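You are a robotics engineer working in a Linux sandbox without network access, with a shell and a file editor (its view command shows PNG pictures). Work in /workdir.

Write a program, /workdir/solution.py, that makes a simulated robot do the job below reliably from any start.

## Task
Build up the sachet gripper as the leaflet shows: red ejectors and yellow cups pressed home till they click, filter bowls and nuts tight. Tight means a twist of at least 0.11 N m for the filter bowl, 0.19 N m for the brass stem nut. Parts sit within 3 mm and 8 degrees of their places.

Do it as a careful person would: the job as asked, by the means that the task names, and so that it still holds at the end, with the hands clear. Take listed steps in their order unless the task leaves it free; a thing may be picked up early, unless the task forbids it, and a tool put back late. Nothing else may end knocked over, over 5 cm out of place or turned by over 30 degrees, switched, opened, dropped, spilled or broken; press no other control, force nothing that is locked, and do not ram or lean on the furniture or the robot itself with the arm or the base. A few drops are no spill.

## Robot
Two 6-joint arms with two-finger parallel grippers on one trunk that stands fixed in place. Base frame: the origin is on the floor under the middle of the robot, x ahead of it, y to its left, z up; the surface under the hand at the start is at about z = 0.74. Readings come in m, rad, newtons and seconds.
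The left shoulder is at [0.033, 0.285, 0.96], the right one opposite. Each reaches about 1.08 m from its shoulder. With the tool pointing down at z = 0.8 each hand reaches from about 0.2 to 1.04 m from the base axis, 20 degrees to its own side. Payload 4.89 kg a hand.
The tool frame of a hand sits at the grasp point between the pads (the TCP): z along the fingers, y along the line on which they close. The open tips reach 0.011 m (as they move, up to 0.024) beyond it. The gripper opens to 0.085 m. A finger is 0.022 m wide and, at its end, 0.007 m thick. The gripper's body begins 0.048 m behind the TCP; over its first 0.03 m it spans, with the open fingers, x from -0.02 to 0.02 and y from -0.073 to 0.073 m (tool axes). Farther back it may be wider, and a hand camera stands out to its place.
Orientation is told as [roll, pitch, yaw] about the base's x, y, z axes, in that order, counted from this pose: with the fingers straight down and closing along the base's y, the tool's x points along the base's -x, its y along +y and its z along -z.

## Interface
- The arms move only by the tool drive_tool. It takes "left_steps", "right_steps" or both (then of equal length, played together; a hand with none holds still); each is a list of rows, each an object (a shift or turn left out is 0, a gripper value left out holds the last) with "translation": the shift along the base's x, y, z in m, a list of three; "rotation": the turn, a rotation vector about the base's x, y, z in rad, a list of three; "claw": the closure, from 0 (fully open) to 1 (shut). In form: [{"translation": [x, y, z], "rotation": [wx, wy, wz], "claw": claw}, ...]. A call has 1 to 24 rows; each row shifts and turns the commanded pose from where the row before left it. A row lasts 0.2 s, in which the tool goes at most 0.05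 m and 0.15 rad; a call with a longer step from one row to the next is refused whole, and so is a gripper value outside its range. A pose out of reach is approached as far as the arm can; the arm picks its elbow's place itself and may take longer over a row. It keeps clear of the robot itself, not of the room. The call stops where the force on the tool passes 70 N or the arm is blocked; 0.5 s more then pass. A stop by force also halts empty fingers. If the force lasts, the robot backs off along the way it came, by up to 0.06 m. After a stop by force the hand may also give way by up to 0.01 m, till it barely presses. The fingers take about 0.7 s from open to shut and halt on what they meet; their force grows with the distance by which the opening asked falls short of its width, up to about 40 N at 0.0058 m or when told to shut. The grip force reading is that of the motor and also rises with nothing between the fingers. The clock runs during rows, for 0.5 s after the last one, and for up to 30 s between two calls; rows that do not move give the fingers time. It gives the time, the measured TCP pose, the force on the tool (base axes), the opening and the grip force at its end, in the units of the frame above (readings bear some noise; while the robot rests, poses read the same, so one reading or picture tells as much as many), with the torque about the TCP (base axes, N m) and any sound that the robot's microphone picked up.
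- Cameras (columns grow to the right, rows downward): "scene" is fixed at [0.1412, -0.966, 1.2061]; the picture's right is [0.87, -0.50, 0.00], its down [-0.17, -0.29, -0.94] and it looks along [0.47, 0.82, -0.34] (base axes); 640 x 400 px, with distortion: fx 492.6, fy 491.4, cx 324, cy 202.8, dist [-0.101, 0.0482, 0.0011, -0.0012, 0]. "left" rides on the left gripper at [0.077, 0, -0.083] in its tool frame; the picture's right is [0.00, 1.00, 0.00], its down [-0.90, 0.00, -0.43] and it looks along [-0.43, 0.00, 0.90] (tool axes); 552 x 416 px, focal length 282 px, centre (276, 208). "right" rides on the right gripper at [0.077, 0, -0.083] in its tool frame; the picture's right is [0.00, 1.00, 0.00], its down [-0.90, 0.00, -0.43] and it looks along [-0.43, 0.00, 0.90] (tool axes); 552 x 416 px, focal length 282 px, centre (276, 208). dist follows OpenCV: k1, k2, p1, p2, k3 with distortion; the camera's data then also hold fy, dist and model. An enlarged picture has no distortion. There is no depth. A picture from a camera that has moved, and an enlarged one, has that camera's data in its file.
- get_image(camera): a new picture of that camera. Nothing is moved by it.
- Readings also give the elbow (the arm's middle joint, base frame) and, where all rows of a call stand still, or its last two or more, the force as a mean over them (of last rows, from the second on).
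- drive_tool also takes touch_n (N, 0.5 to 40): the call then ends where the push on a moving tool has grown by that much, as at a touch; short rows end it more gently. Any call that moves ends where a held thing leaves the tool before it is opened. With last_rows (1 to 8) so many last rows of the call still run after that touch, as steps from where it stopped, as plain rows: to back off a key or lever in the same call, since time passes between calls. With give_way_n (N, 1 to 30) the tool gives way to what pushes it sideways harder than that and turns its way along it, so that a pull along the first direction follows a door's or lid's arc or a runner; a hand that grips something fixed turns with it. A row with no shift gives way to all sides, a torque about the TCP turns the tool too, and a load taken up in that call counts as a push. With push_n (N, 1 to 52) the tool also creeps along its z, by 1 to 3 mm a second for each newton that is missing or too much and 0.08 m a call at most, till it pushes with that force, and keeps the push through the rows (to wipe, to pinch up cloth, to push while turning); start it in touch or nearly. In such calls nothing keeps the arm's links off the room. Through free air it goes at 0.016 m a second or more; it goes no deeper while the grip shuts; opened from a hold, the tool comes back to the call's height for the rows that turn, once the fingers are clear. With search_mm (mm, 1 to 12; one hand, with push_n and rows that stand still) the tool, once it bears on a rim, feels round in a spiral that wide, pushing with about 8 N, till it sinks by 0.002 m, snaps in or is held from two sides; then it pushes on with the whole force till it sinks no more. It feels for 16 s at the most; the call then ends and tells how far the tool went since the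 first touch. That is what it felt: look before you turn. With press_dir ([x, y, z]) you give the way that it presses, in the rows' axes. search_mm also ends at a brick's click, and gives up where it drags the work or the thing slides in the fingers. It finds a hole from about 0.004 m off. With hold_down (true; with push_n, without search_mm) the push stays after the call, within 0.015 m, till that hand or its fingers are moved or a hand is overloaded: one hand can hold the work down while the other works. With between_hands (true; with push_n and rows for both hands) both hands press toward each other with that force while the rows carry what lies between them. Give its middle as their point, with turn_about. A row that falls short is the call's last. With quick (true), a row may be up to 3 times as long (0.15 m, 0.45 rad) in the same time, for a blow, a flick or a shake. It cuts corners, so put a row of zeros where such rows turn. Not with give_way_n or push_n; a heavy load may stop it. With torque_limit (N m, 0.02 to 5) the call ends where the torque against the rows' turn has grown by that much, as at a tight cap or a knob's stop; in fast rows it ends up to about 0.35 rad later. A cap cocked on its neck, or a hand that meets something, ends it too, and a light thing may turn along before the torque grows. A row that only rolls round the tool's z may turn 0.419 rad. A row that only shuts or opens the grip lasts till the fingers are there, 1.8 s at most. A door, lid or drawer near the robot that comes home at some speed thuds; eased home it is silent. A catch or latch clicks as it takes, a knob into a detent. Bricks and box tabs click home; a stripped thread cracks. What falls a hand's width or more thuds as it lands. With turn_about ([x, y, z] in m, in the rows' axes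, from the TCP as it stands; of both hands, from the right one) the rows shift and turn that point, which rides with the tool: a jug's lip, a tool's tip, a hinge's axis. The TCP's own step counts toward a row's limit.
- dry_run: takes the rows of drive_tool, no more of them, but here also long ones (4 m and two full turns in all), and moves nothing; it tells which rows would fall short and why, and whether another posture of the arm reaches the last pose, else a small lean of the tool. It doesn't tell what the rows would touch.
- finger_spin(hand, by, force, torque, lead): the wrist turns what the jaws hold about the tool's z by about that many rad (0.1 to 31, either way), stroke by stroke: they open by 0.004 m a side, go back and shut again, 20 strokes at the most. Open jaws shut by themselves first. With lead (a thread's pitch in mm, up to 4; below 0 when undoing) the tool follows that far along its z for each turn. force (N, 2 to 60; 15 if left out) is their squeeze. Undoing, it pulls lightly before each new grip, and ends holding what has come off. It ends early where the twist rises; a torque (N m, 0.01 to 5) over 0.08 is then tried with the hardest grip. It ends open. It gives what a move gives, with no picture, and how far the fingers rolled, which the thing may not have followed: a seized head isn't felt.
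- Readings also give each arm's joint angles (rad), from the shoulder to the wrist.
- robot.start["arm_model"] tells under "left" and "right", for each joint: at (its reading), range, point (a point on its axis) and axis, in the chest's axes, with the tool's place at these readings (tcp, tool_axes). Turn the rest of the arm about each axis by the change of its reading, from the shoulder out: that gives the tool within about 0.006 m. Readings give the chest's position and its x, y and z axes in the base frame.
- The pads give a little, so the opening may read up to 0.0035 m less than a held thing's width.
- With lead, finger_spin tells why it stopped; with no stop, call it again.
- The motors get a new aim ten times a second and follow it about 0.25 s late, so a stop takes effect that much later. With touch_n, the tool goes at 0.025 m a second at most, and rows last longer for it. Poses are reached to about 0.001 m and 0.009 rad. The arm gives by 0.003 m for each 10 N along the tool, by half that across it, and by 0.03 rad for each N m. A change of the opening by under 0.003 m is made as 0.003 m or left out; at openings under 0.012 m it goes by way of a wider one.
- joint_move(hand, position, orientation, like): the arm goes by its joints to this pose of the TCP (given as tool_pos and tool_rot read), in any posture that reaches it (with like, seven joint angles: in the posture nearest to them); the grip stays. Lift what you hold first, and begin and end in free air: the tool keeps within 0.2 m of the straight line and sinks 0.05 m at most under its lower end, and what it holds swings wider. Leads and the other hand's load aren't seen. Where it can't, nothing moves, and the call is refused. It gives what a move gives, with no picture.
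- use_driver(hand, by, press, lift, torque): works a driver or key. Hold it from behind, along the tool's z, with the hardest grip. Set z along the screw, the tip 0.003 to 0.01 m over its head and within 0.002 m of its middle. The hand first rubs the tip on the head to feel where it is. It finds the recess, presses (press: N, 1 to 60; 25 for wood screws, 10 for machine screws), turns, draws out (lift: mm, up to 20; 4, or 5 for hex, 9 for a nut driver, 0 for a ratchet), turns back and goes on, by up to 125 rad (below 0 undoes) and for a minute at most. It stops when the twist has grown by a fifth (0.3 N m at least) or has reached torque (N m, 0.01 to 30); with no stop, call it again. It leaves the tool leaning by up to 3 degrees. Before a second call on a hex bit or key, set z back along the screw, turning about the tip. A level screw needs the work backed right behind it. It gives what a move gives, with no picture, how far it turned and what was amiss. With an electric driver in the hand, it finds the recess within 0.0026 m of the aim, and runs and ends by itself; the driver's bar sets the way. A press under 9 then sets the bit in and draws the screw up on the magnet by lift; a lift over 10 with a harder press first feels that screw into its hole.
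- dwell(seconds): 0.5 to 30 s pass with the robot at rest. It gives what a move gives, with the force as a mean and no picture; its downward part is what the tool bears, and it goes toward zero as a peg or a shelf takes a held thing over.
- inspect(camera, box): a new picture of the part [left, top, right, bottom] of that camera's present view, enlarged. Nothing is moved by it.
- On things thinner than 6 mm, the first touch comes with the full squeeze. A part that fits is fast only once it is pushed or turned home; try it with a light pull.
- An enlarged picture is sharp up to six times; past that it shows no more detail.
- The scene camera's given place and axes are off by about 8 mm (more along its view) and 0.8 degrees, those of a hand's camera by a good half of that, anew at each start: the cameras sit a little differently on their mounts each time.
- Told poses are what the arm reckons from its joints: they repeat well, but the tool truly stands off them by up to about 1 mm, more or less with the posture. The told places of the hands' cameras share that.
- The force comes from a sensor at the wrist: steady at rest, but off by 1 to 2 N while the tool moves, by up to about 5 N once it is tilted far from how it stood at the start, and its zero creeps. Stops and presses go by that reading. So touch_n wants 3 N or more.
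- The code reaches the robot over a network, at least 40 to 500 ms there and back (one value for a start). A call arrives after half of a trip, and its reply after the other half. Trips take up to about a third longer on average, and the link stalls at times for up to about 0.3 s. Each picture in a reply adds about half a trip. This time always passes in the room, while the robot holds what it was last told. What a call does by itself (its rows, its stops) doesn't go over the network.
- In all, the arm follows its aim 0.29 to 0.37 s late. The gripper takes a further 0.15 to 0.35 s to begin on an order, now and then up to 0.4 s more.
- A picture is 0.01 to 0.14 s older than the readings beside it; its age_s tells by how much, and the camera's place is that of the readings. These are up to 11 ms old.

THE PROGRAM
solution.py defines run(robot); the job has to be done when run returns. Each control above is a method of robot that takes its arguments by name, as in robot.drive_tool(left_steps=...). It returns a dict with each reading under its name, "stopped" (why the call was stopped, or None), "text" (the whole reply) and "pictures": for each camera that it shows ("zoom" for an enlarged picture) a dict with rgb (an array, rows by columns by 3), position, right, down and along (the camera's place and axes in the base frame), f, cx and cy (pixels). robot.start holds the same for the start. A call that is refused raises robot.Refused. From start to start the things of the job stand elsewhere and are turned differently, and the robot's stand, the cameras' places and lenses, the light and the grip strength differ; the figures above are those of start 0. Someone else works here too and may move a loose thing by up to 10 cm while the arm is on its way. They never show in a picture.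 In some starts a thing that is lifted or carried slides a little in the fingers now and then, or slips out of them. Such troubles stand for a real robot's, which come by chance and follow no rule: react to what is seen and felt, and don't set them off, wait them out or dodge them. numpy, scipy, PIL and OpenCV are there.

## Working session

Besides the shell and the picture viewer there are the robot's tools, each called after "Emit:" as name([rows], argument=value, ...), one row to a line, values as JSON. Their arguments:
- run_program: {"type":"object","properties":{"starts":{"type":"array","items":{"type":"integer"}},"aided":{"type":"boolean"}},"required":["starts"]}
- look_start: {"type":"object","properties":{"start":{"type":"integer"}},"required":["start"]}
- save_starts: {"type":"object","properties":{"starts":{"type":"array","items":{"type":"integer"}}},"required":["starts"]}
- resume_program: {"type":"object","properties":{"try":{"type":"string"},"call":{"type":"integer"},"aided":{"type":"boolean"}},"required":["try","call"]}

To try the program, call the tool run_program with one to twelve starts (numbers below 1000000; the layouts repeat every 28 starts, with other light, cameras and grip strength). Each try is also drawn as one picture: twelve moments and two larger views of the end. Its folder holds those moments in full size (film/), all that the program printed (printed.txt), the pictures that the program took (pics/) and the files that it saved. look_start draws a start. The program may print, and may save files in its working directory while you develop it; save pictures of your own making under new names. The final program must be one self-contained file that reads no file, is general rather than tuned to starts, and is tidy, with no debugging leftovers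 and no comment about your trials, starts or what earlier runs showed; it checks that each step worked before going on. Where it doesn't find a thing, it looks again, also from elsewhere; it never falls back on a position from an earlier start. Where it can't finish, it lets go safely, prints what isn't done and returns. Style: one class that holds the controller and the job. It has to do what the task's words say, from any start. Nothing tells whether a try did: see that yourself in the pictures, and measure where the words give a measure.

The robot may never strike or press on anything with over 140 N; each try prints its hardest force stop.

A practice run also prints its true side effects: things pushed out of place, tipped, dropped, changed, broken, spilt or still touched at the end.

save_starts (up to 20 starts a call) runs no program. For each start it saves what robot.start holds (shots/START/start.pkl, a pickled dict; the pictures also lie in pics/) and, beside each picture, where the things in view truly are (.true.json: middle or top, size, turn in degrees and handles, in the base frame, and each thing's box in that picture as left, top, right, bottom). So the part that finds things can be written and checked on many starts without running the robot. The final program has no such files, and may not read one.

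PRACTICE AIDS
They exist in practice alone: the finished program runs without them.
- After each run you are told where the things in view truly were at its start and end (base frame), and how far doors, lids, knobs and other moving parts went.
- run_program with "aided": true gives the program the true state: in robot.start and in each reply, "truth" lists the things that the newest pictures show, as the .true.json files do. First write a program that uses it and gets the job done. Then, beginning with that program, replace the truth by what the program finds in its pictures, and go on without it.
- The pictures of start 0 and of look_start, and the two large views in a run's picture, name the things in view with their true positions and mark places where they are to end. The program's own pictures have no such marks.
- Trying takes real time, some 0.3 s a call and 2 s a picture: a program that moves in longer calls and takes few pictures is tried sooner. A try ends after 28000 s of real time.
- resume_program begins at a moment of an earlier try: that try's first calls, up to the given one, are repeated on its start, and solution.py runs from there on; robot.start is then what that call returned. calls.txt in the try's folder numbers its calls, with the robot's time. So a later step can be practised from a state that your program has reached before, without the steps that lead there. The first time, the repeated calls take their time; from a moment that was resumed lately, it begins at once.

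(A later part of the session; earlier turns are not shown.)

Emit:
run_program(starts=[145,146,147], aided=true)

```text
start 145: the program ran to its end; ended at 899 s after 458 calls; force stops 0; side effects: none; picture: runs/017_start145/film.png
truly, at the start (base frame, m): filter element middle [0.775, 0.28, 0.758], turned -54.0 degrees; spacer sleeve middle [0.824, 0.137, 0.751], turned -36.0 degrees; filter element middle [0.763, -0.056, 0.758], turned -110.0 degrees; spacer sleeve middle [0.54, 0.096, 0.751], turned 19.0 degrees; filter element middle [0.552, -0.144, 0.758], turned -23.0 degrees; spacer sleeve middle [0.875, -0.043, 0.751], turned -60.0 degrees; backing plate middle [0.644, -0.322, 0.756], turned -60.0 degrees; ejector cartridge middle [0.491, 0.06, 0.758], turned 42.0 degrees; filter bowl middle [0.574, -0.101, 0.765], turned -172.0 degrees; brass stem nut middle [0.416, -0.235, 0.747], turned 105.0 degrees; bellows cup middle [0.47, -0.149, 0.755], turned -65.0 degrees; ejector cartridge middle [0.572, 0.162, 0.758], turned 134.0 degrees; filter bowl middle [0.549, 0.214, 0.765], turned -55.0 degrees; brass stem nut middle [0.845, -0.263, 0.747], turned 51.0 degrees; bellows cup middle [0.502, -0.069, 0.755], turned -60.0 degrees; ejector cartridge middle [0.772, -0.015, 0.758], turned 121.0 degrees
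truly, at the end (base frame, m): filter element middle [0.775, 0.28, 0.758], turned -54.0 degrees; filter element middle [0.763, -0.056, 0.758], turned -110.0 degrees; filter element middle [0.552, -0.144, 0.758], turned -23.0 degrees; spacer sleeve middle [0.636, -0.135, 0.806], turned -41.0 degrees; backing plate middle [0.636, -0.05, 0.821], turned -90.0 degrees; ejector cartridge middle [0.491, 0.06, 0.758], turned 42.0 degrees; filter bowl middle [0.568, -0.04, 0.765], turned -170.0 degrees; brass stem nut middle [0.636, 0.035, 0.832], turned 84.0 degrees; bellows cup middle [0.47, -0.149, 0.755], turned -65.0 degrees; ejector cartridge middle [0.572, 0.162, 0.758], turned 134.0 degrees; filter bowl middle [0.72, -0.05, 0.82], turned -50.0 degrees; brass stem nut middle [0.734, -0.309, 0.747], turned 163.0 degrees; bellows cup middle [0.502, -0.069, 0.755], turned -60.0 degrees; ejector cartridge middle [0.772, -0.015, 0.758], turned 121.0 degrees; filter bowl middle [0.72, 0.035, 0.82], turned 164.0 degrees; brass stem nut middle [0.663, -0.35, 0.752], turned -122.0 degrees
done 7

start 146: the program ran to its end; ended at 685 s after 408 calls; force stops 0; side effects: none; picture: runs/017_start146/film.png
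truly, at the start (base frame, m): filter element middle [0.438, 0.061, 0.758], turned 116.0 degrees; spacer sleeve middle [0.508, -0.03, 0.751], turned -60.0 degrees; filter element middle [0.713, -0.154, 0.758], turned -60.0 degrees; spacer sleeve middle [0.577, -0.073, 0.751], turned -70.0 degrees; filter element middle [0.381, -0.017, 0.758], turned 140.0 degrees; spacer sleeve middle [0.751, -0.176, 0.751], turned -123.0 degrees; backing plate middle [0.484, -0.42, 0.756], turned -105.0 degrees; ejector cartridge middle [0.526, 0.159, 0.758], turned -11.0 degrees; filter bowl middle [0.47, -0.204, 0.765], turned 4.0 degrees; brass stem nut middle [0.443, -0.154, 0.747], turned -16.0 degrees; bellows cup middle [0.692, -0.2, 0.755], turned -65.0 degrees; ejector cartridge middle [0.672, -0.025, 0.758], turned 71.0 degrees; filter bowl middle [0.513, 0.226, 0.765], turned -106.0 degrees; brass stem nut middle [0.751, -0.339, 0.747], turned -7.0 degrees; bellows cup middle [0.592, -0.611, 0.755], turned 4.0 degrees; ejector cartridge middle [0.498, -0.278, 0.758], turned 68.0 degrees
truly, at the end (base frame, m): filter element middle [0.438, 0.061, 0.758], turned 116.0 degrees; spacer sleeve middle [0.536, -0.115, 0.806], turned -56.0 degrees; filter element middle [0.713, -0.154, 0.758], turned -60.0 degrees; spacer sleeve middle [0.536, -0.2, 0.806], turned -70.0 degrees; filter element middle [0.381, -0.017, 0.758], turned 140.0 degrees; backing plate middle [0.536, -0.2, 0.821], turned -90.0 degrees; ejector cartridge middle [0.526, 0.159, 0.758], turned -11.0 degrees; filter bowl middle [0.47, -0.204, 0.765], turned 4.0 degrees; brass stem nut middle [0.536, -0.115, 0.832], turned -37.0 degrees; bellows cup middle [0.692, -0.2, 0.755], turned -65.0 degrees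; ejector cartridge middle [0.672, -0.025, 0.758], turned 71.0 degrees; filter bowl middle [0.62, -0.115, 0.82], turned -99.0 degrees; brass stem nut middle [0.751, -0.339, 0.747], turned -7.0 degrees; bellows cup middle [0.592, -0.611, 0.755], turned 4.0 degrees; ejector cartridge middle [0.498, -0.278, 0.758], turned 68.0 degrees; filter bowl middle [0.62, -0.2, 0.82], turned 56.0 degrees
done 8

start 147: the program ran to its end; ended at 744 s after 413 calls; force stops 0; side effects: none; picture: runs/017_start147/film.png
truly, at the start (base frame, m): filter element middle [0.625, -0.112, 0.758], turned -114.0 degrees; spacer sleeve middle [0.66, 0.142, 0.751], turned 30.0 degrees; filter element middle [0.503, -0.028, 0.758], turned -148.0 degrees; spacer sleeve middle [0.562, -0.007, 0.751], turned -48.0 degrees; filter element middle [0.694, 0.061, 0.758], turned -164.0 degrees; spacer sleeve middle [0.63, 0.002, 0.751], turned -134.0 degrees; backing plate middle [0.437, -0.411, 0.756], turned -67.0 degrees; ejector cartridge middle [0.412, -0.101, 0.758], turned -158.0 degrees; filter bowl middle [0.724, 0.106, 0.765], turned -64.0 degrees; brass stem nut middle [0.713, -0.193, 0.747], turned -35.0 degrees; bellows cup middle [0.62, -0.344, 0.755], turned -40.0 degrees; ejector cartridge middle [0.637, -0.249, 0.758], turned -173.0 degrees; filter bowl middle [0.611, -0.072, 0.765], turned -78.0 degrees; brass stem nut middle [0.5, -0.273, 0.747], turned -98.0 degrees; bellows cup middle [0.668, -0.403, 0.755], turned -173.0 degrees; ejector cartridge middle [0.706, -0.115, 0.758], turned -24.0 degrees
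truly, at the end (base frame, m): filter element middle [0.625, -0.112, 0.758], turned -114.0 degrees; spacer sleeve middle [0.486, -0.065, 0.806], turned 34.0 degrees; filter element middle [0.503, -0.028, 0.758], turned -148.0 degrees; spacer sleeve middle [0.486, -0.15, 0.806], turned -43.0 degrees; filter element middle [0.694, 0.061, 0.758], turned -164.0 degrees; spacer sleeve middle [0.486, -0.236, 0.806], turned -128.0 degrees; backing plate middle [0.486, -0.15, 0.821], turned -90.0 degrees; ejector cartridge middle [0.412, -0.101, 0.758], turned -158.0 degrees; filter bowl middle [0.57, -0.065, 0.82], turned -59.0 degrees; brass stem nut middle [0.486, -0.065, 0.832], turned -50.0 degrees; bellows cup middle [0.62, -0.344, 0.755], turned -40.0 degrees; ejector cartridge middle [0.637, -0.249, 0.758], turned -173.0 degrees; filter bowl middle [0.611, -0.072, 0.765], turned -78.0 degrees; brass stem nut middle [0.5, -0.273, 0.747], turned -98.0 degrees; bellows cup middle [0.668, -0.403, 0.755], turned -173.0 degrees; ejector cartridge middle [0.706, -0.115, 0.758], turned -24.0 degrees
done 8
```

```bash
cd /workdir; ls; ls runs | tail -20; wc -l src/*.py; cat mk.sh; cat x_tq.py
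```

```text
__pycache__
ba0.py
c0.npy
dev.py
ed.py
lg.sh
lib.py
mk.sh
mont.py
off.py
pics
runs
rv.py
shots
slides.py
solution.py
src
src_v1
src_v2
start0
t1.py
t10.py
t11.py
t12.py
t13.py
t14.py
t15.py
t16.py
t17.py
t18.py
t19.py
t2.py
t20.py
t21.py
t22.py
t23.py
t24.py
t3.py
t4.py
t5.py
t6.py
t7.py
t8.py
t9.py
truth.py
x_drag.py
x_drop.py
x_inj.py
x_stat.py
x_tq.py
014_start97
015_start112
015_start113
015_start114
015_start115
015_start116
015_start117
015_start118
015_start119
015_start120
015_start121
015_start122
015_start123
016_start140
016_start141
016_start143
016_start144
017_start145
017_start146
017_start147
  176 src/a_head.py
  125 src/b_motion.py
  218 src/c_vision.py
   90 src/d_block.py
  196 src/e_parts.py
  203 src/e_stray.py
  263 src/f_plan.py
  358 src/g_job.py
 1629 total
#!/bin/bash
cd /workdir; cat src/*.py dev.py $1 > solution.py; python3 -m py_compile solution.py && date
NM={'ejector cartridge':EJECTOR,'filter element':FILTER,'filter bowl':BOWL,'spacer sleeve':SLEEVE,'backing plate':PLATE,'brass stem nut':NUT,'bellows cup':CUP}
class Tq(Dev):
    n=0
    def angle(s):
        hand=s.load.hand
        r=s.robot.r.get_image(camera=hand); t=r.get('truth') or []
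        if isinstance(t,dict): t=t.get('things',t)
        t=[x for x in t if NM.get(x['name']) is s.load.kind and np.linalg.norm(np.array(x['centre'][:2])-s.tcp(hand)[:2])<0.01]
        if t and not hasattr(s,'shown'): s.shown=1; s.say(str(t[0]))
        return [v for k,v in t[0].items() if 'turn' in k or 'yaw' in k] if t else None
    def row(s,tag):
        hand=s.load.hand
        s.say(f"TQ {tag} {s.load.kind.name} yaw {np.degrees(s.yaw(hand)):.1f} part {s.angle()} Mz {s.state[hand+'_moment'][2]} grip {s.state[hand+'_gripper_force']}")
    def steps(s,step,count):
        for _ in range(count):
            s.drive(s.load.hand,[{'rotation':[0,0,step]},{},{}]); s.row('step')
    def roll(s,hand,angle,step,before=(),**o):
        if o.get('torque_limit',0)>0.1:
            s.n+=1; s.row('regripped')
            if s.n%3==1:
                s.steps(-0.05,16); s.steps(0.04,6); return 'torque'
            r=super().roll(hand,angle,step,before,**o); s.row('after stop')
            s.drive(hand,[s.claw(0.04)]); s.row('open'); s.drive(hand,[s.claw(0)]); s.row('shut')
            s.steps(-0.03,9); return r
        return super().roll(hand,angle,step,before,**o)
Dev=Tq
def TEST(j):
    j.survey()
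    for kind in (BOWL,SLEEVE,PLATE,NUT):
        for _ in range(8):
            if len(j.missing(kind))>(kind in (BOWL,NUT)): j.advance(kind)
        j.n=0
    j.retire()
```

```bash
cd /workdir; grep "TQ\|Trace" runs/017_start14*/log.txt | cut -c1-200 | head -230
```

```text
runs/017_start145/log.txt:[104 211s] TQ regripped filter bowl yaw 135.8 part None Mz 0.0 grip 33.1
runs/017_start145/log.txt:[105 213s] TQ step filter bowl yaw 133.3 part None Mz 0.2 grip 33.2
runs/017_start145/log.txt:[106 215s] TQ step filter bowl yaw 130.5 part None Mz 0.19 grip 32.8
runs/017_start145/log.txt:[107 217s] TQ step filter bowl yaw 128.1 part None Mz 0.42 grip 32.8
runs/017_start145/log.txt:[108 219s] TQ step filter bowl yaw 125.2 part None Mz 0.38 grip 32.5
runs/017_start145/log.txt:[109 221s] TQ step filter bowl yaw 122.0 part None Mz 0.3 grip 32.8
runs/017_start145/log.txt:[110 223s] TQ step filter bowl yaw 119.3 part None Mz 0.31 grip 32.8
runs/017_start145/log.txt:[111 225s] TQ step filter bowl yaw 116.5 part None Mz 0.33 grip 33.0
runs/017_start145/log.txt:[112 227s] TQ step filter bowl yaw 113.7 part None Mz 0.3 grip 32.7
runs/017_start145/log.txt:[113 229s] TQ step filter bowl yaw 110.4 part None Mz 0.22 grip 32.8
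runs/017_start145/log.txt:[114 231s] TQ step filter bowl yaw 108.1 part None Mz 0.41 grip 32.6
runs/017_start145/log.txt:[115 233s] TQ step filter bowl yaw 105.3 part None Mz 0.46 grip 32.8
runs/017_start145/log.txt:[116 235s] TQ step filter bowl yaw 102.5 part None Mz 0.44 grip 32.7
runs/017_start145/log.txt:[117 237s] TQ step filter bowl yaw 99.6 part None Mz 0.39 grip 32.5
runs/017_start145/log.txt:[118 239s] TQ step filter bowl yaw 96.7 part None Mz 0.41 grip 33.5
runs/017_start145/log.txt:[119 241s] TQ step filter bowl yaw 93.7 part None Mz 0.45 grip 32.7
runs/017_start145/log.txt:[120 243s] TQ step filter bowl yaw 90.7 part None Mz 0.31 grip 32.8
runs/017_start145/log.txt:[121 245s] TQ step filter bowl yaw 91.9 part None Mz -0.22 grip 32.5
runs/017_start145/log.txt:[122 246s] TQ step filter bowl yaw 94.1 part None Mz -0.15 grip 32.5
runs/017_start145/log.txt:[123 248s] TQ step filter bowl yaw 96.6 part None Mz -0.21 grip 32.7
runs/017_start145/log.txt:[124 250s] TQ step filter bowl yaw 99.0 part None Mz -0.16 grip 32.5
runs/017_start145/log.txt:[125 252s] TQ step filter bowl yaw 101.4 part None Mz -0.17 grip 33.3
runs/017_start145/log.txt:[126 254s] TQ step filter bowl yaw 103.6 part None Mz -0.17 grip 32.9
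runs/017_start145/log.txt:[155 329s] TQ regripped filter bowl yaw 134.8 part [-42.0] Mz -0.02 grip 33.6
runs/017_start145/log.txt:[156 331s] TQ after stop filter bowl yaw 126.1 part [-50.0] Mz -0.22 grip 33.0
runs/017_start145/log.txt:[157 333s] TQ open filter bowl yaw 126.7 part [-50.0] Mz -0.01 grip 0.0
runs/017_start145/log.txt:[158 335s] TQ shut filter bowl yaw 126.7 part [-50.0] Mz -0.01 grip 32.8
runs/017_start145/log.txt:[159 337s] TQ step filter bowl yaw 125.7 part [-50.0] Mz 0.29 grip 32.8
runs/017_start145/log.txt:[160 339s] TQ step filter bowl yaw 124.0 part [-50.0] Mz 0.24 grip 33.1
runs/017_start145/log.txt:[161 341s] TQ step filter bowl yaw 122.1 part [-50.0] Mz 0.21 grip 32.8
runs/017_start145/log.txt:[162 343s] TQ step filter bowl yaw 120.5 part [-50.0] Mz 0.27 grip 32.3
runs/017_start145/log.txt:[163 345s] TQ step filter bowl yaw 118.6 part [-50.0] Mz 0.23 grip 33.4
runs/017_start145/log.txt:[164 347s] TQ step filter bowl yaw 117.2 part [-50.0] Mz 0.35 grip 32.9
runs/017_start145/log.txt:[165 349s] TQ step filter bowl yaw 115.4 part [-50.0] Mz 0.41 grip 32.5
runs/017_start145/log.txt:[166 351s] TQ step filter bowl yaw 113.9 part [-50.0] Mz 0.57 grip 32.6
runs/017_start145/log.txt:[167 353s] TQ step filter bowl yaw 112.3 part [-50.0] Mz 0.6 grip 33.2
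runs/017_start145/log.txt:[297 675s] TQ regripped stem nut yaw 45.0 part [103.0] Mz 0.01 grip 32.4
runs/017_start145/log.txt:[298 677s] TQ step stem nut yaw 42.1 part [100.0] Mz 0.09 grip 32.7
runs/017_start145/log.txt:[299 679s] TQ step stem nut yaw 39.5 part [97.0] Mz 0.06 grip 32.7
runs/017_start145/log.txt:[300 681s] TQ step stem nut yaw 36.4 part [96.0] Mz 0.1 grip 32.5
runs/017_start145/log.txt:[301 683s] TQ step stem nut yaw 33.7 part [95.0] Mz 0.07 grip 33.2
runs/017_start145/log.txt:[302 685s] TQ step stem nut yaw 30.9 part [95.0] Mz 0.07 grip 32.9
runs/017_start145/log.txt:[303 687s] TQ step stem nut yaw 27.5 part [95.0] Mz -0.04 grip 32.1
runs/017_start145/log.txt:[304 689s] TQ step stem nut yaw 25.2 part [95.0] Mz 0.09 grip 33.2
runs/017_start145/log.txt:[305 691s] TQ step stem nut yaw 22.1 part [94.0] Mz 0.12 grip 32.6
runs/017_start145/log.txt:[306 693s] TQ step stem nut yaw 19.6 part [92.0] Mz 0.17 grip 32.3
runs/017_start145/log.txt:[307 695s] TQ step stem nut yaw 16.7 part [90.0] Mz 0.22 grip 33.1
runs/017_start145/log.txt:[308 697s] TQ step stem nut yaw 13.9 part [88.0] Mz 0.26 grip 32.9
runs/017_start145/log.txt:[309 699s] TQ step stem nut yaw 11.2 part [86.0] Mz 0.23 grip 33.1
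runs/017_start145/log.txt:[310 701s] TQ step stem nut yaw 8.5 part [85.0] Mz 0.4 grip 33.1
runs/017_start145/log.txt:[311 703s] TQ step stem nut yaw 5.3 part [84.0] Mz 0.27 grip 32.7
runs/017_start145/log.txt:[312 705s] TQ step stem nut yaw 2.5 part [84.0] Mz 0.25 grip 32.8
runs/017_start145/log.txt:[313 707s] TQ step stem nut yaw -0.2 part [83.0] Mz 0.26 grip 32.9
runs/017_start145/log.txt:[314 709s] TQ step stem nut yaw 1.3 part [84.0] Mz -0.05 grip 32.8
runs/017_start145/log.txt:[315 711s] TQ step stem nut yaw 3.7 part [84.0] Mz -0.02 grip 32.9
runs/017_start145/log.txt:[316 713s] TQ step stem nut yaw 6.0 part [84.0] Mz 0.02 grip 33.3
runs/017_start145/log.txt:[317 715s] TQ step stem nut yaw 8.2 part [84.0] Mz 0.01 grip 33.1
runs/017_start145/log.txt:[318 717s] TQ step stem nut yaw 10.4 part [84.0] Mz -0.12 grip 32.5
runs/017_start145/log.txt:[319 719s] TQ step stem nut yaw 12.6 part [84.0] Mz -0.21 grip 32.9
runs/017_start146/log.txt:[85 142s] TQ regripped filter bowl yaw 124.9 part [-94.0] Mz 0.08 grip 34.1
runs/017_start146/log.txt:[86 144s] TQ step filter bowl yaw 122.0 part [-97.0] Mz 0.1 grip 34.1
runs/017_start146/log.txt:[87 145s] TQ step filter bowl yaw 119.1 part [-99.0] Mz 0.11 grip 33.7
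runs/017_start146/log.txt:[88 147s] TQ step filter bowl yaw 116.4 part [-102.0] Mz 0.13 grip 33.7
runs/017_start146/log.txt:[89 148s] TQ step filter bowl yaw 113.6 part [-105.0] Mz 0.17 grip 34.1
runs/017_start146/log.txt:[90 150s] TQ step filter bowl yaw 110.7 part [-107.0] Mz 0.16 grip 33.8
runs/017_start146/log.txt:[91 151s] TQ step filter bowl yaw 107.8 part [-110.0] Mz 0.16 grip 34.0
runs/017_start146/log.txt:[92 153s] TQ step filter bowl yaw 105.4 part [-111.0] Mz 0.43 grip 34.0
runs/017_start146/log.txt:[93 154s] TQ step filter bowl yaw 102.4 part [-111.0] Mz 0.37 grip 34.1
runs/017_start146/log.txt:[94 156s] TQ step filter bowl yaw 99.7 part [-111.0] Mz 0.41 grip 33.8
runs/017_start146/log.txt:[95 157s] TQ step filter bowl yaw 96.7 part [-111.0] Mz 0.33 grip 33.9
runs/017_start146/log.txt:[96 159s] TQ step filter bowl yaw 93.6 part [-111.0] Mz 0.3 grip 34.0
runs/017_start146/log.txt:[97 160s] TQ step filter bowl yaw 90.9 part [-111.0] Mz 0.28 grip 34.1
runs/017_start146/log.txt:[98 162s] TQ step filter bowl yaw 88.0 part [-111.0] Mz 0.19 grip 33.8
runs/017_start146/log.txt:[99 163s] TQ step filter bowl yaw 85.5 part [-111.0] Mz 0.31 grip 33.4
runs/017_start146/log.txt:[100 165s] TQ step filter bowl yaw 82.6 part [-111.0] Mz 0.45 grip 33.9
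runs/017_start146/log.txt:[101 166s] TQ step filter bowl yaw 79.9 part [-111.0] Mz 0.51 grip 33.9
runs/017_start146/log.txt:[102 168s] TQ step filter bowl yaw 80.9 part [-110.0] Mz -0.19 grip 34.1
runs/017_start146/log.txt:[103 169s] TQ step filter bowl yaw 83.2 part [-108.0] Mz -0.16 grip 34.2
runs/017_start146/log.txt:[104 170s] TQ step filter bowl yaw 85.6 part [-106.0] Mz -0.15 grip 33.5
runs/017_start146/log.txt:[105 172s] TQ step filter bowl yaw 87.8 part [-104.0] Mz -0.16 grip 33.7
runs/017_start146/log.txt:[106 174s] TQ step filter bowl yaw 90.1 part [-101.0] Mz -0.12 grip 33.7
runs/017_start146/log.txt:[107 175s] TQ step filter bowl yaw 92.4 part [-99.0] Mz -0.12 grip 33.7
runs/017_start146/log.txt:[135 245s] TQ regripped filter bowl yaw 119.5 part None Mz 0.02 grip 34.2
runs/017_start146/log.txt:[136 249s] TQ after stop filter bowl yaw 99.7 part None Mz -0.05 grip 33.7
runs/017_start146/log.txt:[137 250s] TQ open filter bowl yaw 99.7 part None Mz 0.01 grip 0.0
runs/017_start146/log.txt:[138 252s] TQ shut filter bowl yaw 99.7 part None Mz 0.02 grip 34.0
runs/017_start146/log.txt:[139 253s] TQ step filter bowl yaw 99.0 part None Mz 0.53 grip 33.7
runs/017_start146/log.txt:[140 255s] TQ step filter bowl yaw 97.2 part None Mz 0.46 grip 33.8
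runs/017_start146/log.txt:[141 256s] TQ step filter bowl yaw 95.6 part None Mz 0.44 grip 33.8
runs/017_start146/log.txt:[142 258s] TQ step filter bowl yaw 93.7 part None Mz 0.41 grip 34.0
runs/017_start146/log.txt:[143 259s] TQ step filter bowl yaw 91.9 part None Mz 0.42 grip 33.6
runs/017_start146/log.txt:[144 260s] TQ step filter bowl yaw 90.2 part None Mz 0.42 grip 34.3
runs/017_start146/log.txt:[145 262s] TQ step filter bowl yaw 88.6 part None Mz 0.42 grip 33.6
runs/017_start146/log.txt:[146 264s] TQ step filter bowl yaw 86.8 part None Mz 0.4 grip 33.2
runs/017_start146/log.txt:[147 265s] TQ step filter bowl yaw 85.3 part None Mz 0.39 grip 33.4
runs/017_start146/log.txt:[258 518s] TQ regripped stem nut yaw 33.7 part None Mz -0.01 grip 33.5
runs/017_start146/log.txt:[259 519s] TQ step stem nut yaw 31.0 part None Mz 0.12 grip 33.8
runs/017_start146/log.txt:[260 521s] TQ step stem nut yaw 28.0 part None Mz 0.08 grip 33.6
runs/017_start146/log.txt:[261 522s] TQ step stem nut yaw 25.2 part None Mz 0.04 grip 34.5
runs/017_start146/log.txt:[262 524s] TQ step stem nut yaw 22.0 part None Mz 0.02 grip 33.8
runs/017_start146/log.txt:[263 525s] TQ step stem nut yaw 19.5 part None Mz 0.04 grip 33.9
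runs/017_start146/log.txt:[264 527s] TQ step stem nut yaw 16.7 part None Mz 0.14 grip 33.7
runs/017_start146/log.txt:[265 528s] TQ step stem nut yaw 13.8 part None Mz 0.17 grip 33.8
runs/017_start146/log.txt:[266 530s] TQ step stem nut yaw 11.1 part None Mz 0.24 grip 33.6
runs/017_start146/log.txt:[267 531s] TQ step stem nut yaw 8.2 part None Mz 0.19 grip 34.1
runs/017_start146/log.txt:[268 533s] TQ step stem nut yaw 5.6 part None Mz 0.29 grip 33.8
runs/017_start146/log.txt:[269 534s] TQ step stem nut yaw 2.8 part None Mz 0.41 grip 33.6
runs/017_start146/log.txt:[270 536s] TQ step stem nut yaw -0.2 part None Mz 0.31 grip 33.8
runs/017_start146/log.txt:[271 537s] TQ step stem nut yaw -2.9 part None Mz 0.3 grip 34.3
runs/017_start146/log.txt:[272 539s] TQ step stem nut yaw -6.0 part None Mz 0.32 grip 33.7
runs/017_start146/log.txt:[273 540s] TQ step stem nut yaw -8.8 part None Mz 0.24 grip 33.6
runs/017_start146/log.txt:[274 542s] TQ step stem nut yaw -11.6 part None Mz 0.17 grip 33.4
runs/017_start146/log.txt:[275 543s] TQ step stem nut yaw -9.9 part None Mz -0.06 grip 33.9
runs/017_start146/log.txt:[276 545s] TQ step stem nut yaw -7.9 part None Mz -0.05 grip 33.5
runs/017_start146/log.txt:[277 546s] TQ step stem nut yaw -5.3 part None Mz 0.01 grip 33.7
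runs/017_start146/log.txt:[278 548s] TQ step stem nut yaw -3.1 part None Mz 0.04 grip 34.0
runs/017_start146/log.txt:[279 549s] TQ step stem nut yaw -0.8 part None Mz 0.03 grip 34.2
runs/017_start146/log.txt:[280 550s] TQ step stem nut yaw 1.5 part None Mz 0.01 grip 34.3
runs/017_start146/log.txt:[318 657s] TQ regripped stem nut yaw 26.3 part [-18.0] Mz 0.03 grip 33.6
runs/017_start146/log.txt:[319 660s] TQ after stop stem nut yaw 1.8 part [-32.0] Mz -0.09 grip 34.2
runs/017_start146/log.txt:[320 662s] TQ open stem nut yaw 2.0 part [-32.0] Mz 0.0 grip 0.2
runs/017_start146/log.txt:[321 664s] TQ shut stem nut yaw 2.0 part [-32.0] Mz 0.06 grip 33.9
runs/017_start146/log.txt:[322 665s] TQ step stem nut yaw 1.0 part [-33.0] Mz 0.36 grip 33.7
runs/017_start146/log.txt:[323 667s] TQ step stem nut yaw -0.5 part [-34.0] Mz 0.29 grip 33.7
runs/017_start146/log.txt:[324 668s] TQ step stem nut yaw -2.2 part [-35.0] Mz 0.42 grip 34.6
runs/017_start146/log.txt:[325 670s] TQ step stem nut yaw -4.0 part [-35.0] Mz 0.36 grip 33.2
runs/017_start146/log.txt:[326 671s] TQ step stem nut yaw -5.8 part [-36.0] Mz 0.25 grip 33.9
runs/017_start146/log.txt:[327 673s] TQ step stem nut yaw -7.5 part [-36.0] Mz 0.35 grip 33.5
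runs/017_start146/log.txt:[328 674s] TQ step stem nut yaw -9.2 part [-36.0] Mz 0.25 grip 34.2
runs/017_start146/log.txt:[329 676s] TQ step stem nut yaw -11.0 part [-37.0] Mz 0.26 grip 34.1
runs/017_start146/log.txt:[330 677s] TQ step stem nut yaw -12.7 part [-37.0] Mz 0.24 grip 33.5
runs/017_start147/log.txt:[85 156s] TQ regripped filter bowl yaw 119.8 part None Mz 0.02 grip 41.3
runs/017_start147/log.txt:[86 158s] TQ step filter bowl yaw 117.2 part None Mz 0.18 grip 40.7
runs/017_start147/log.txt:[87 160s] TQ step filter bowl yaw 114.4 part None Mz 0.19 grip 40.8
runs/017_start147/log.txt:[88 162s] TQ step filter bowl yaw 111.5 part None Mz 0.2 grip 40.5
runs/017_start147/log.txt:[89 163s] TQ step filter bowl yaw 109.2 part None Mz 0.61 grip 40.5
runs/017_start147/log.txt:[90 165s] TQ step filter bowl yaw 106.4 part None Mz 0.56 grip 40.7
runs/017_start147/log.txt:[91 167s] TQ step filter bowl yaw 103.4 part None Mz 0.53 grip 41.0
runs/017_start147/log.txt:[92 169s] TQ step filter bowl yaw 100.4 part None Mz 0.35 grip 40.9
runs/017_start147/log.txt:[93 170s] TQ step filter bowl yaw 97.4 part None Mz 0.34 grip 40.9
runs/017_start147/log.txt:[94 172s] TQ step filter bowl yaw 94.5 part None Mz 0.33 grip 40.9
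runs/017_start147/log.txt:[95 174s] TQ step filter bowl yaw 91.6 part None Mz 0.22 grip 41.0
runs/017_start147/log.txt:[96 176s] TQ step filter bowl yaw 88.9 part None Mz 0.31 grip 40.8
runs/017_start147/log.txt:[97 177s] TQ step filter bowl yaw 86.1 part None Mz 0.55 grip 40.7
runs/017_start147/log.txt:[98 179s] TQ step filter bowl yaw 83.6 part None Mz 0.59 grip 40.4
runs/017_start147/log.txt:[99 181s] TQ step filter bowl yaw 80.9 part None Mz 0.64 grip 40.9
runs/017_start147/log.txt:[100 183s] TQ step filter bowl yaw 77.5 part None Mz 0.52 grip 40.5
runs/017_start147/log.txt:[101 184s] TQ step filter bowl yaw 74.5 part None Mz 0.51 grip 40.9
runs/017_start147/log.txt:[102 186s] TQ step filter bowl yaw 75.6 part None Mz -0.2 grip 40.7
runs/017_start147/log.txt:[103 188s] TQ step filter bowl yaw 77.9 part None Mz -0.17 grip 41.3
runs/017_start147/log.txt:[104 190s] TQ step filter bowl yaw 80.3 part None Mz -0.19 grip 41.2
runs/017_start147/log.txt:[105 192s] TQ step filter bowl yaw 82.7 part None Mz -0.17 grip 41.1
runs/017_start147/log.txt:[106 193s] TQ step filter bowl yaw 85.1 part None Mz -0.15 grip 40.2
runs/017_start147/log.txt:[107 195s] TQ step filter bowl yaw 87.6 part None Mz -0.12 grip 40.8
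runs/017_start147/log.txt:[136 262s] TQ regripped filter bowl yaw 129.6 part [-43.0] Mz -0.06 grip 41.3
runs/017_start147/log.txt:[137 266s] TQ after stop filter bowl yaw 111.9 part [-57.0] Mz -0.2 grip 41.4
runs/017_start147/log.txt:[138 268s] TQ open filter bowl yaw 112.6 part [-56.0] Mz -0.01 grip 0.0
runs/017_start147/log.txt:[139 269s] TQ shut filter bowl yaw 112.6 part [-56.0] Mz 0.0 grip 41.2
runs/017_start147/log.txt:[140 271s] TQ step filter bowl yaw 111.0 part [-58.0] Mz 0.15 grip 40.2
runs/017_start147/log.txt:[141 273s] TQ step filter bowl yaw 109.2 part [-59.0] Mz 0.2 grip 40.8
runs/017_start147/log.txt:[142 275s] TQ step filter bowl yaw 107.9 part [-59.0] Mz 0.46 grip 41.1
runs/017_start147/log.txt:[143 276s] TQ step filter bowl yaw 106.3 part [-59.0] Mz 0.52 grip 40.5
runs/017_start147/log.txt:[144 278s] TQ step filter bowl yaw 104.8 part [-59.0] Mz 0.64 grip 41.1
runs/017_start147/log.txt:[145 280s] TQ step filter bowl yaw 103.3 part [-59.0] Mz 0.63 grip 40.8
runs/017_start147/log.txt:[146 282s] TQ step filter bowl yaw 101.7 part [-59.0] Mz 0.66 grip 40.6
runs/017_start147/log.txt:[147 283s] TQ step filter bowl yaw 99.8 part [-59.0] Mz 0.58 grip 41.0
runs/017_start147/log.txt:[148 285s] TQ step filter bowl yaw 97.9 part [-59.0] Mz 0.55 grip 40.4
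runs/017_start147/log.txt:[265 561s] TQ regripped stem nut yaw 56.9 part [-29.0] Mz 0.03 grip 40.3
runs/017_start147/log.txt:[266 563s] TQ step stem nut yaw 53.9 part [-32.0] Mz 0.11 grip 40.7
runs/017_start147/log.txt:[267 565s] TQ step stem nut yaw 51.2 part [-35.0] Mz 0.13 grip 41.2
runs/017_start147/log.txt:[268 566s] TQ step stem nut yaw 48.3 part [-38.0] Mz 0.18 grip 41.1
runs/017_start147/log.txt:[269 568s] TQ step stem nut yaw 45.4 part [-40.0] Mz 0.15 grip 40.8
runs/017_start147/log.txt:[270 570s] TQ step stem nut yaw 42.6 part [-40.0] Mz 0.14 grip 40.6
runs/017_start147/log.txt:[271 572s] TQ step stem nut yaw 39.7 part [-40.0] Mz 0.13 grip 40.7
runs/017_start147/log.txt:[272 574s] TQ step stem nut yaw 36.8 part [-40.0] Mz 0.04 grip 41.2
runs/017_start147/log.txt:[273 575s] TQ step stem nut yaw 34.2 part [-40.0] Mz 0.12 grip 40.6
runs/017_start147/log.txt:[274 577s] TQ step stem nut yaw 31.4 part [-41.0] Mz 0.15 grip 41.5
runs/017_start147/log.txt:[275 579s] TQ step stem nut yaw 28.5 part [-43.0] Mz 0.3 grip 40.4
runs/017_start147/log.txt:[276 581s] TQ step stem nut yaw 25.8 part [-45.0] Mz 0.3 grip 40.8
runs/017_start147/log.txt:[277 582s] TQ step stem nut yaw 23.1 part [-47.0] Mz 0.38 grip 40.1
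runs/017_start147/log.txt:[278 584s] TQ step stem nut yaw 20.4 part [-49.0] Mz 0.34 grip 40.6
runs/017_start147/log.txt:[279 586s] TQ step stem nut yaw 17.5 part [-51.0] Mz 0.51 grip 40.6
runs/017_start147/log.txt:[280 588s] TQ step stem nut yaw 14.7 part [-52.0] Mz 0.55 grip 40.6
runs/017_start147/log.txt:[281 590s] TQ step stem nut yaw 11.7 part [-53.0] Mz 0.46 grip 40.5
runs/017_start147/log.txt:[282 591s] TQ step stem nut yaw 13.1 part [-53.0] Mz -0.01 grip 40.4
runs/017_start147/log.txt:[283 593s] TQ step stem nut yaw 15.6 part [-53.0] Mz 0.17 grip 40.9
runs/017_start147/log.txt:[284 595s] TQ step stem nut yaw 17.6 part [-52.0] Mz 0.01 grip 41.0
runs/017_start147/log.txt:[285 597s] TQ step stem nut yaw 19.8 part [-52.0] Mz -0.25 grip 40.3
runs/017_start147/log.txt:[286 598s] TQ step stem nut yaw 21.8 part [-52.0] Mz -0.25 grip 40.6
runs/017_start147/log.txt:[287 600s] TQ step stem nut yaw 24.1 part [-50.0] Mz -0.17 grip 41.2
runs/017_start147/log.txt:[324 713s] TQ regripped stem nut yaw 44.0 part None Mz 0.04 grip 40.7
runs/017_start147/log.txt:[325 717s] TQ after stop stem nut yaw 16.4 part None Mz -0.21 grip 40.7
runs/017_start147/log.txt:[326 719s] TQ open stem nut yaw 17.2 part None Mz 0.04 grip 0.2
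runs/017_start147/log.txt:[327 721s] TQ shut stem nut yaw 17.2 part None Mz 0.1 grip 40.7
runs/017_start147/log.txt:[328 723s] TQ step stem nut yaw 15.9 part None Mz 0.38 grip 40.3
runs/017_start147/log.txt:[329 724s] TQ step stem nut yaw 14.0 part None Mz 0.28 grip 41.0
runs/017_start147/log.txt:[330 726s] TQ step stem nut yaw 12.4 part None Mz 0.37 grip 40.7
runs/017_start147/log.txt:[331 728s] TQ step stem nut yaw 10.7 part None Mz 0.49 grip 41.2
runs/017_start147/log.txt:[332 730s] TQ step stem nut yaw 9.1 part None Mz 0.43 grip 40.6
runs/017_start147/log.txt:[333 732s] TQ step stem nut yaw 7.5 part None Mz 0.39 grip 40.8
runs/017_start147/log.txt:[334 733s] TQ step stem nut yaw 5.8 part None Mz 0.38 grip 41.0
runs/017_start147/log.txt:[335 735s] TQ step stem nut yaw 4.3 part None Mz 0.35 grip 41.0
runs/017_start147/log.txt:[336 737s] TQ step stem nut yaw 2.3 part None Mz 0.36 grip 40.6
```

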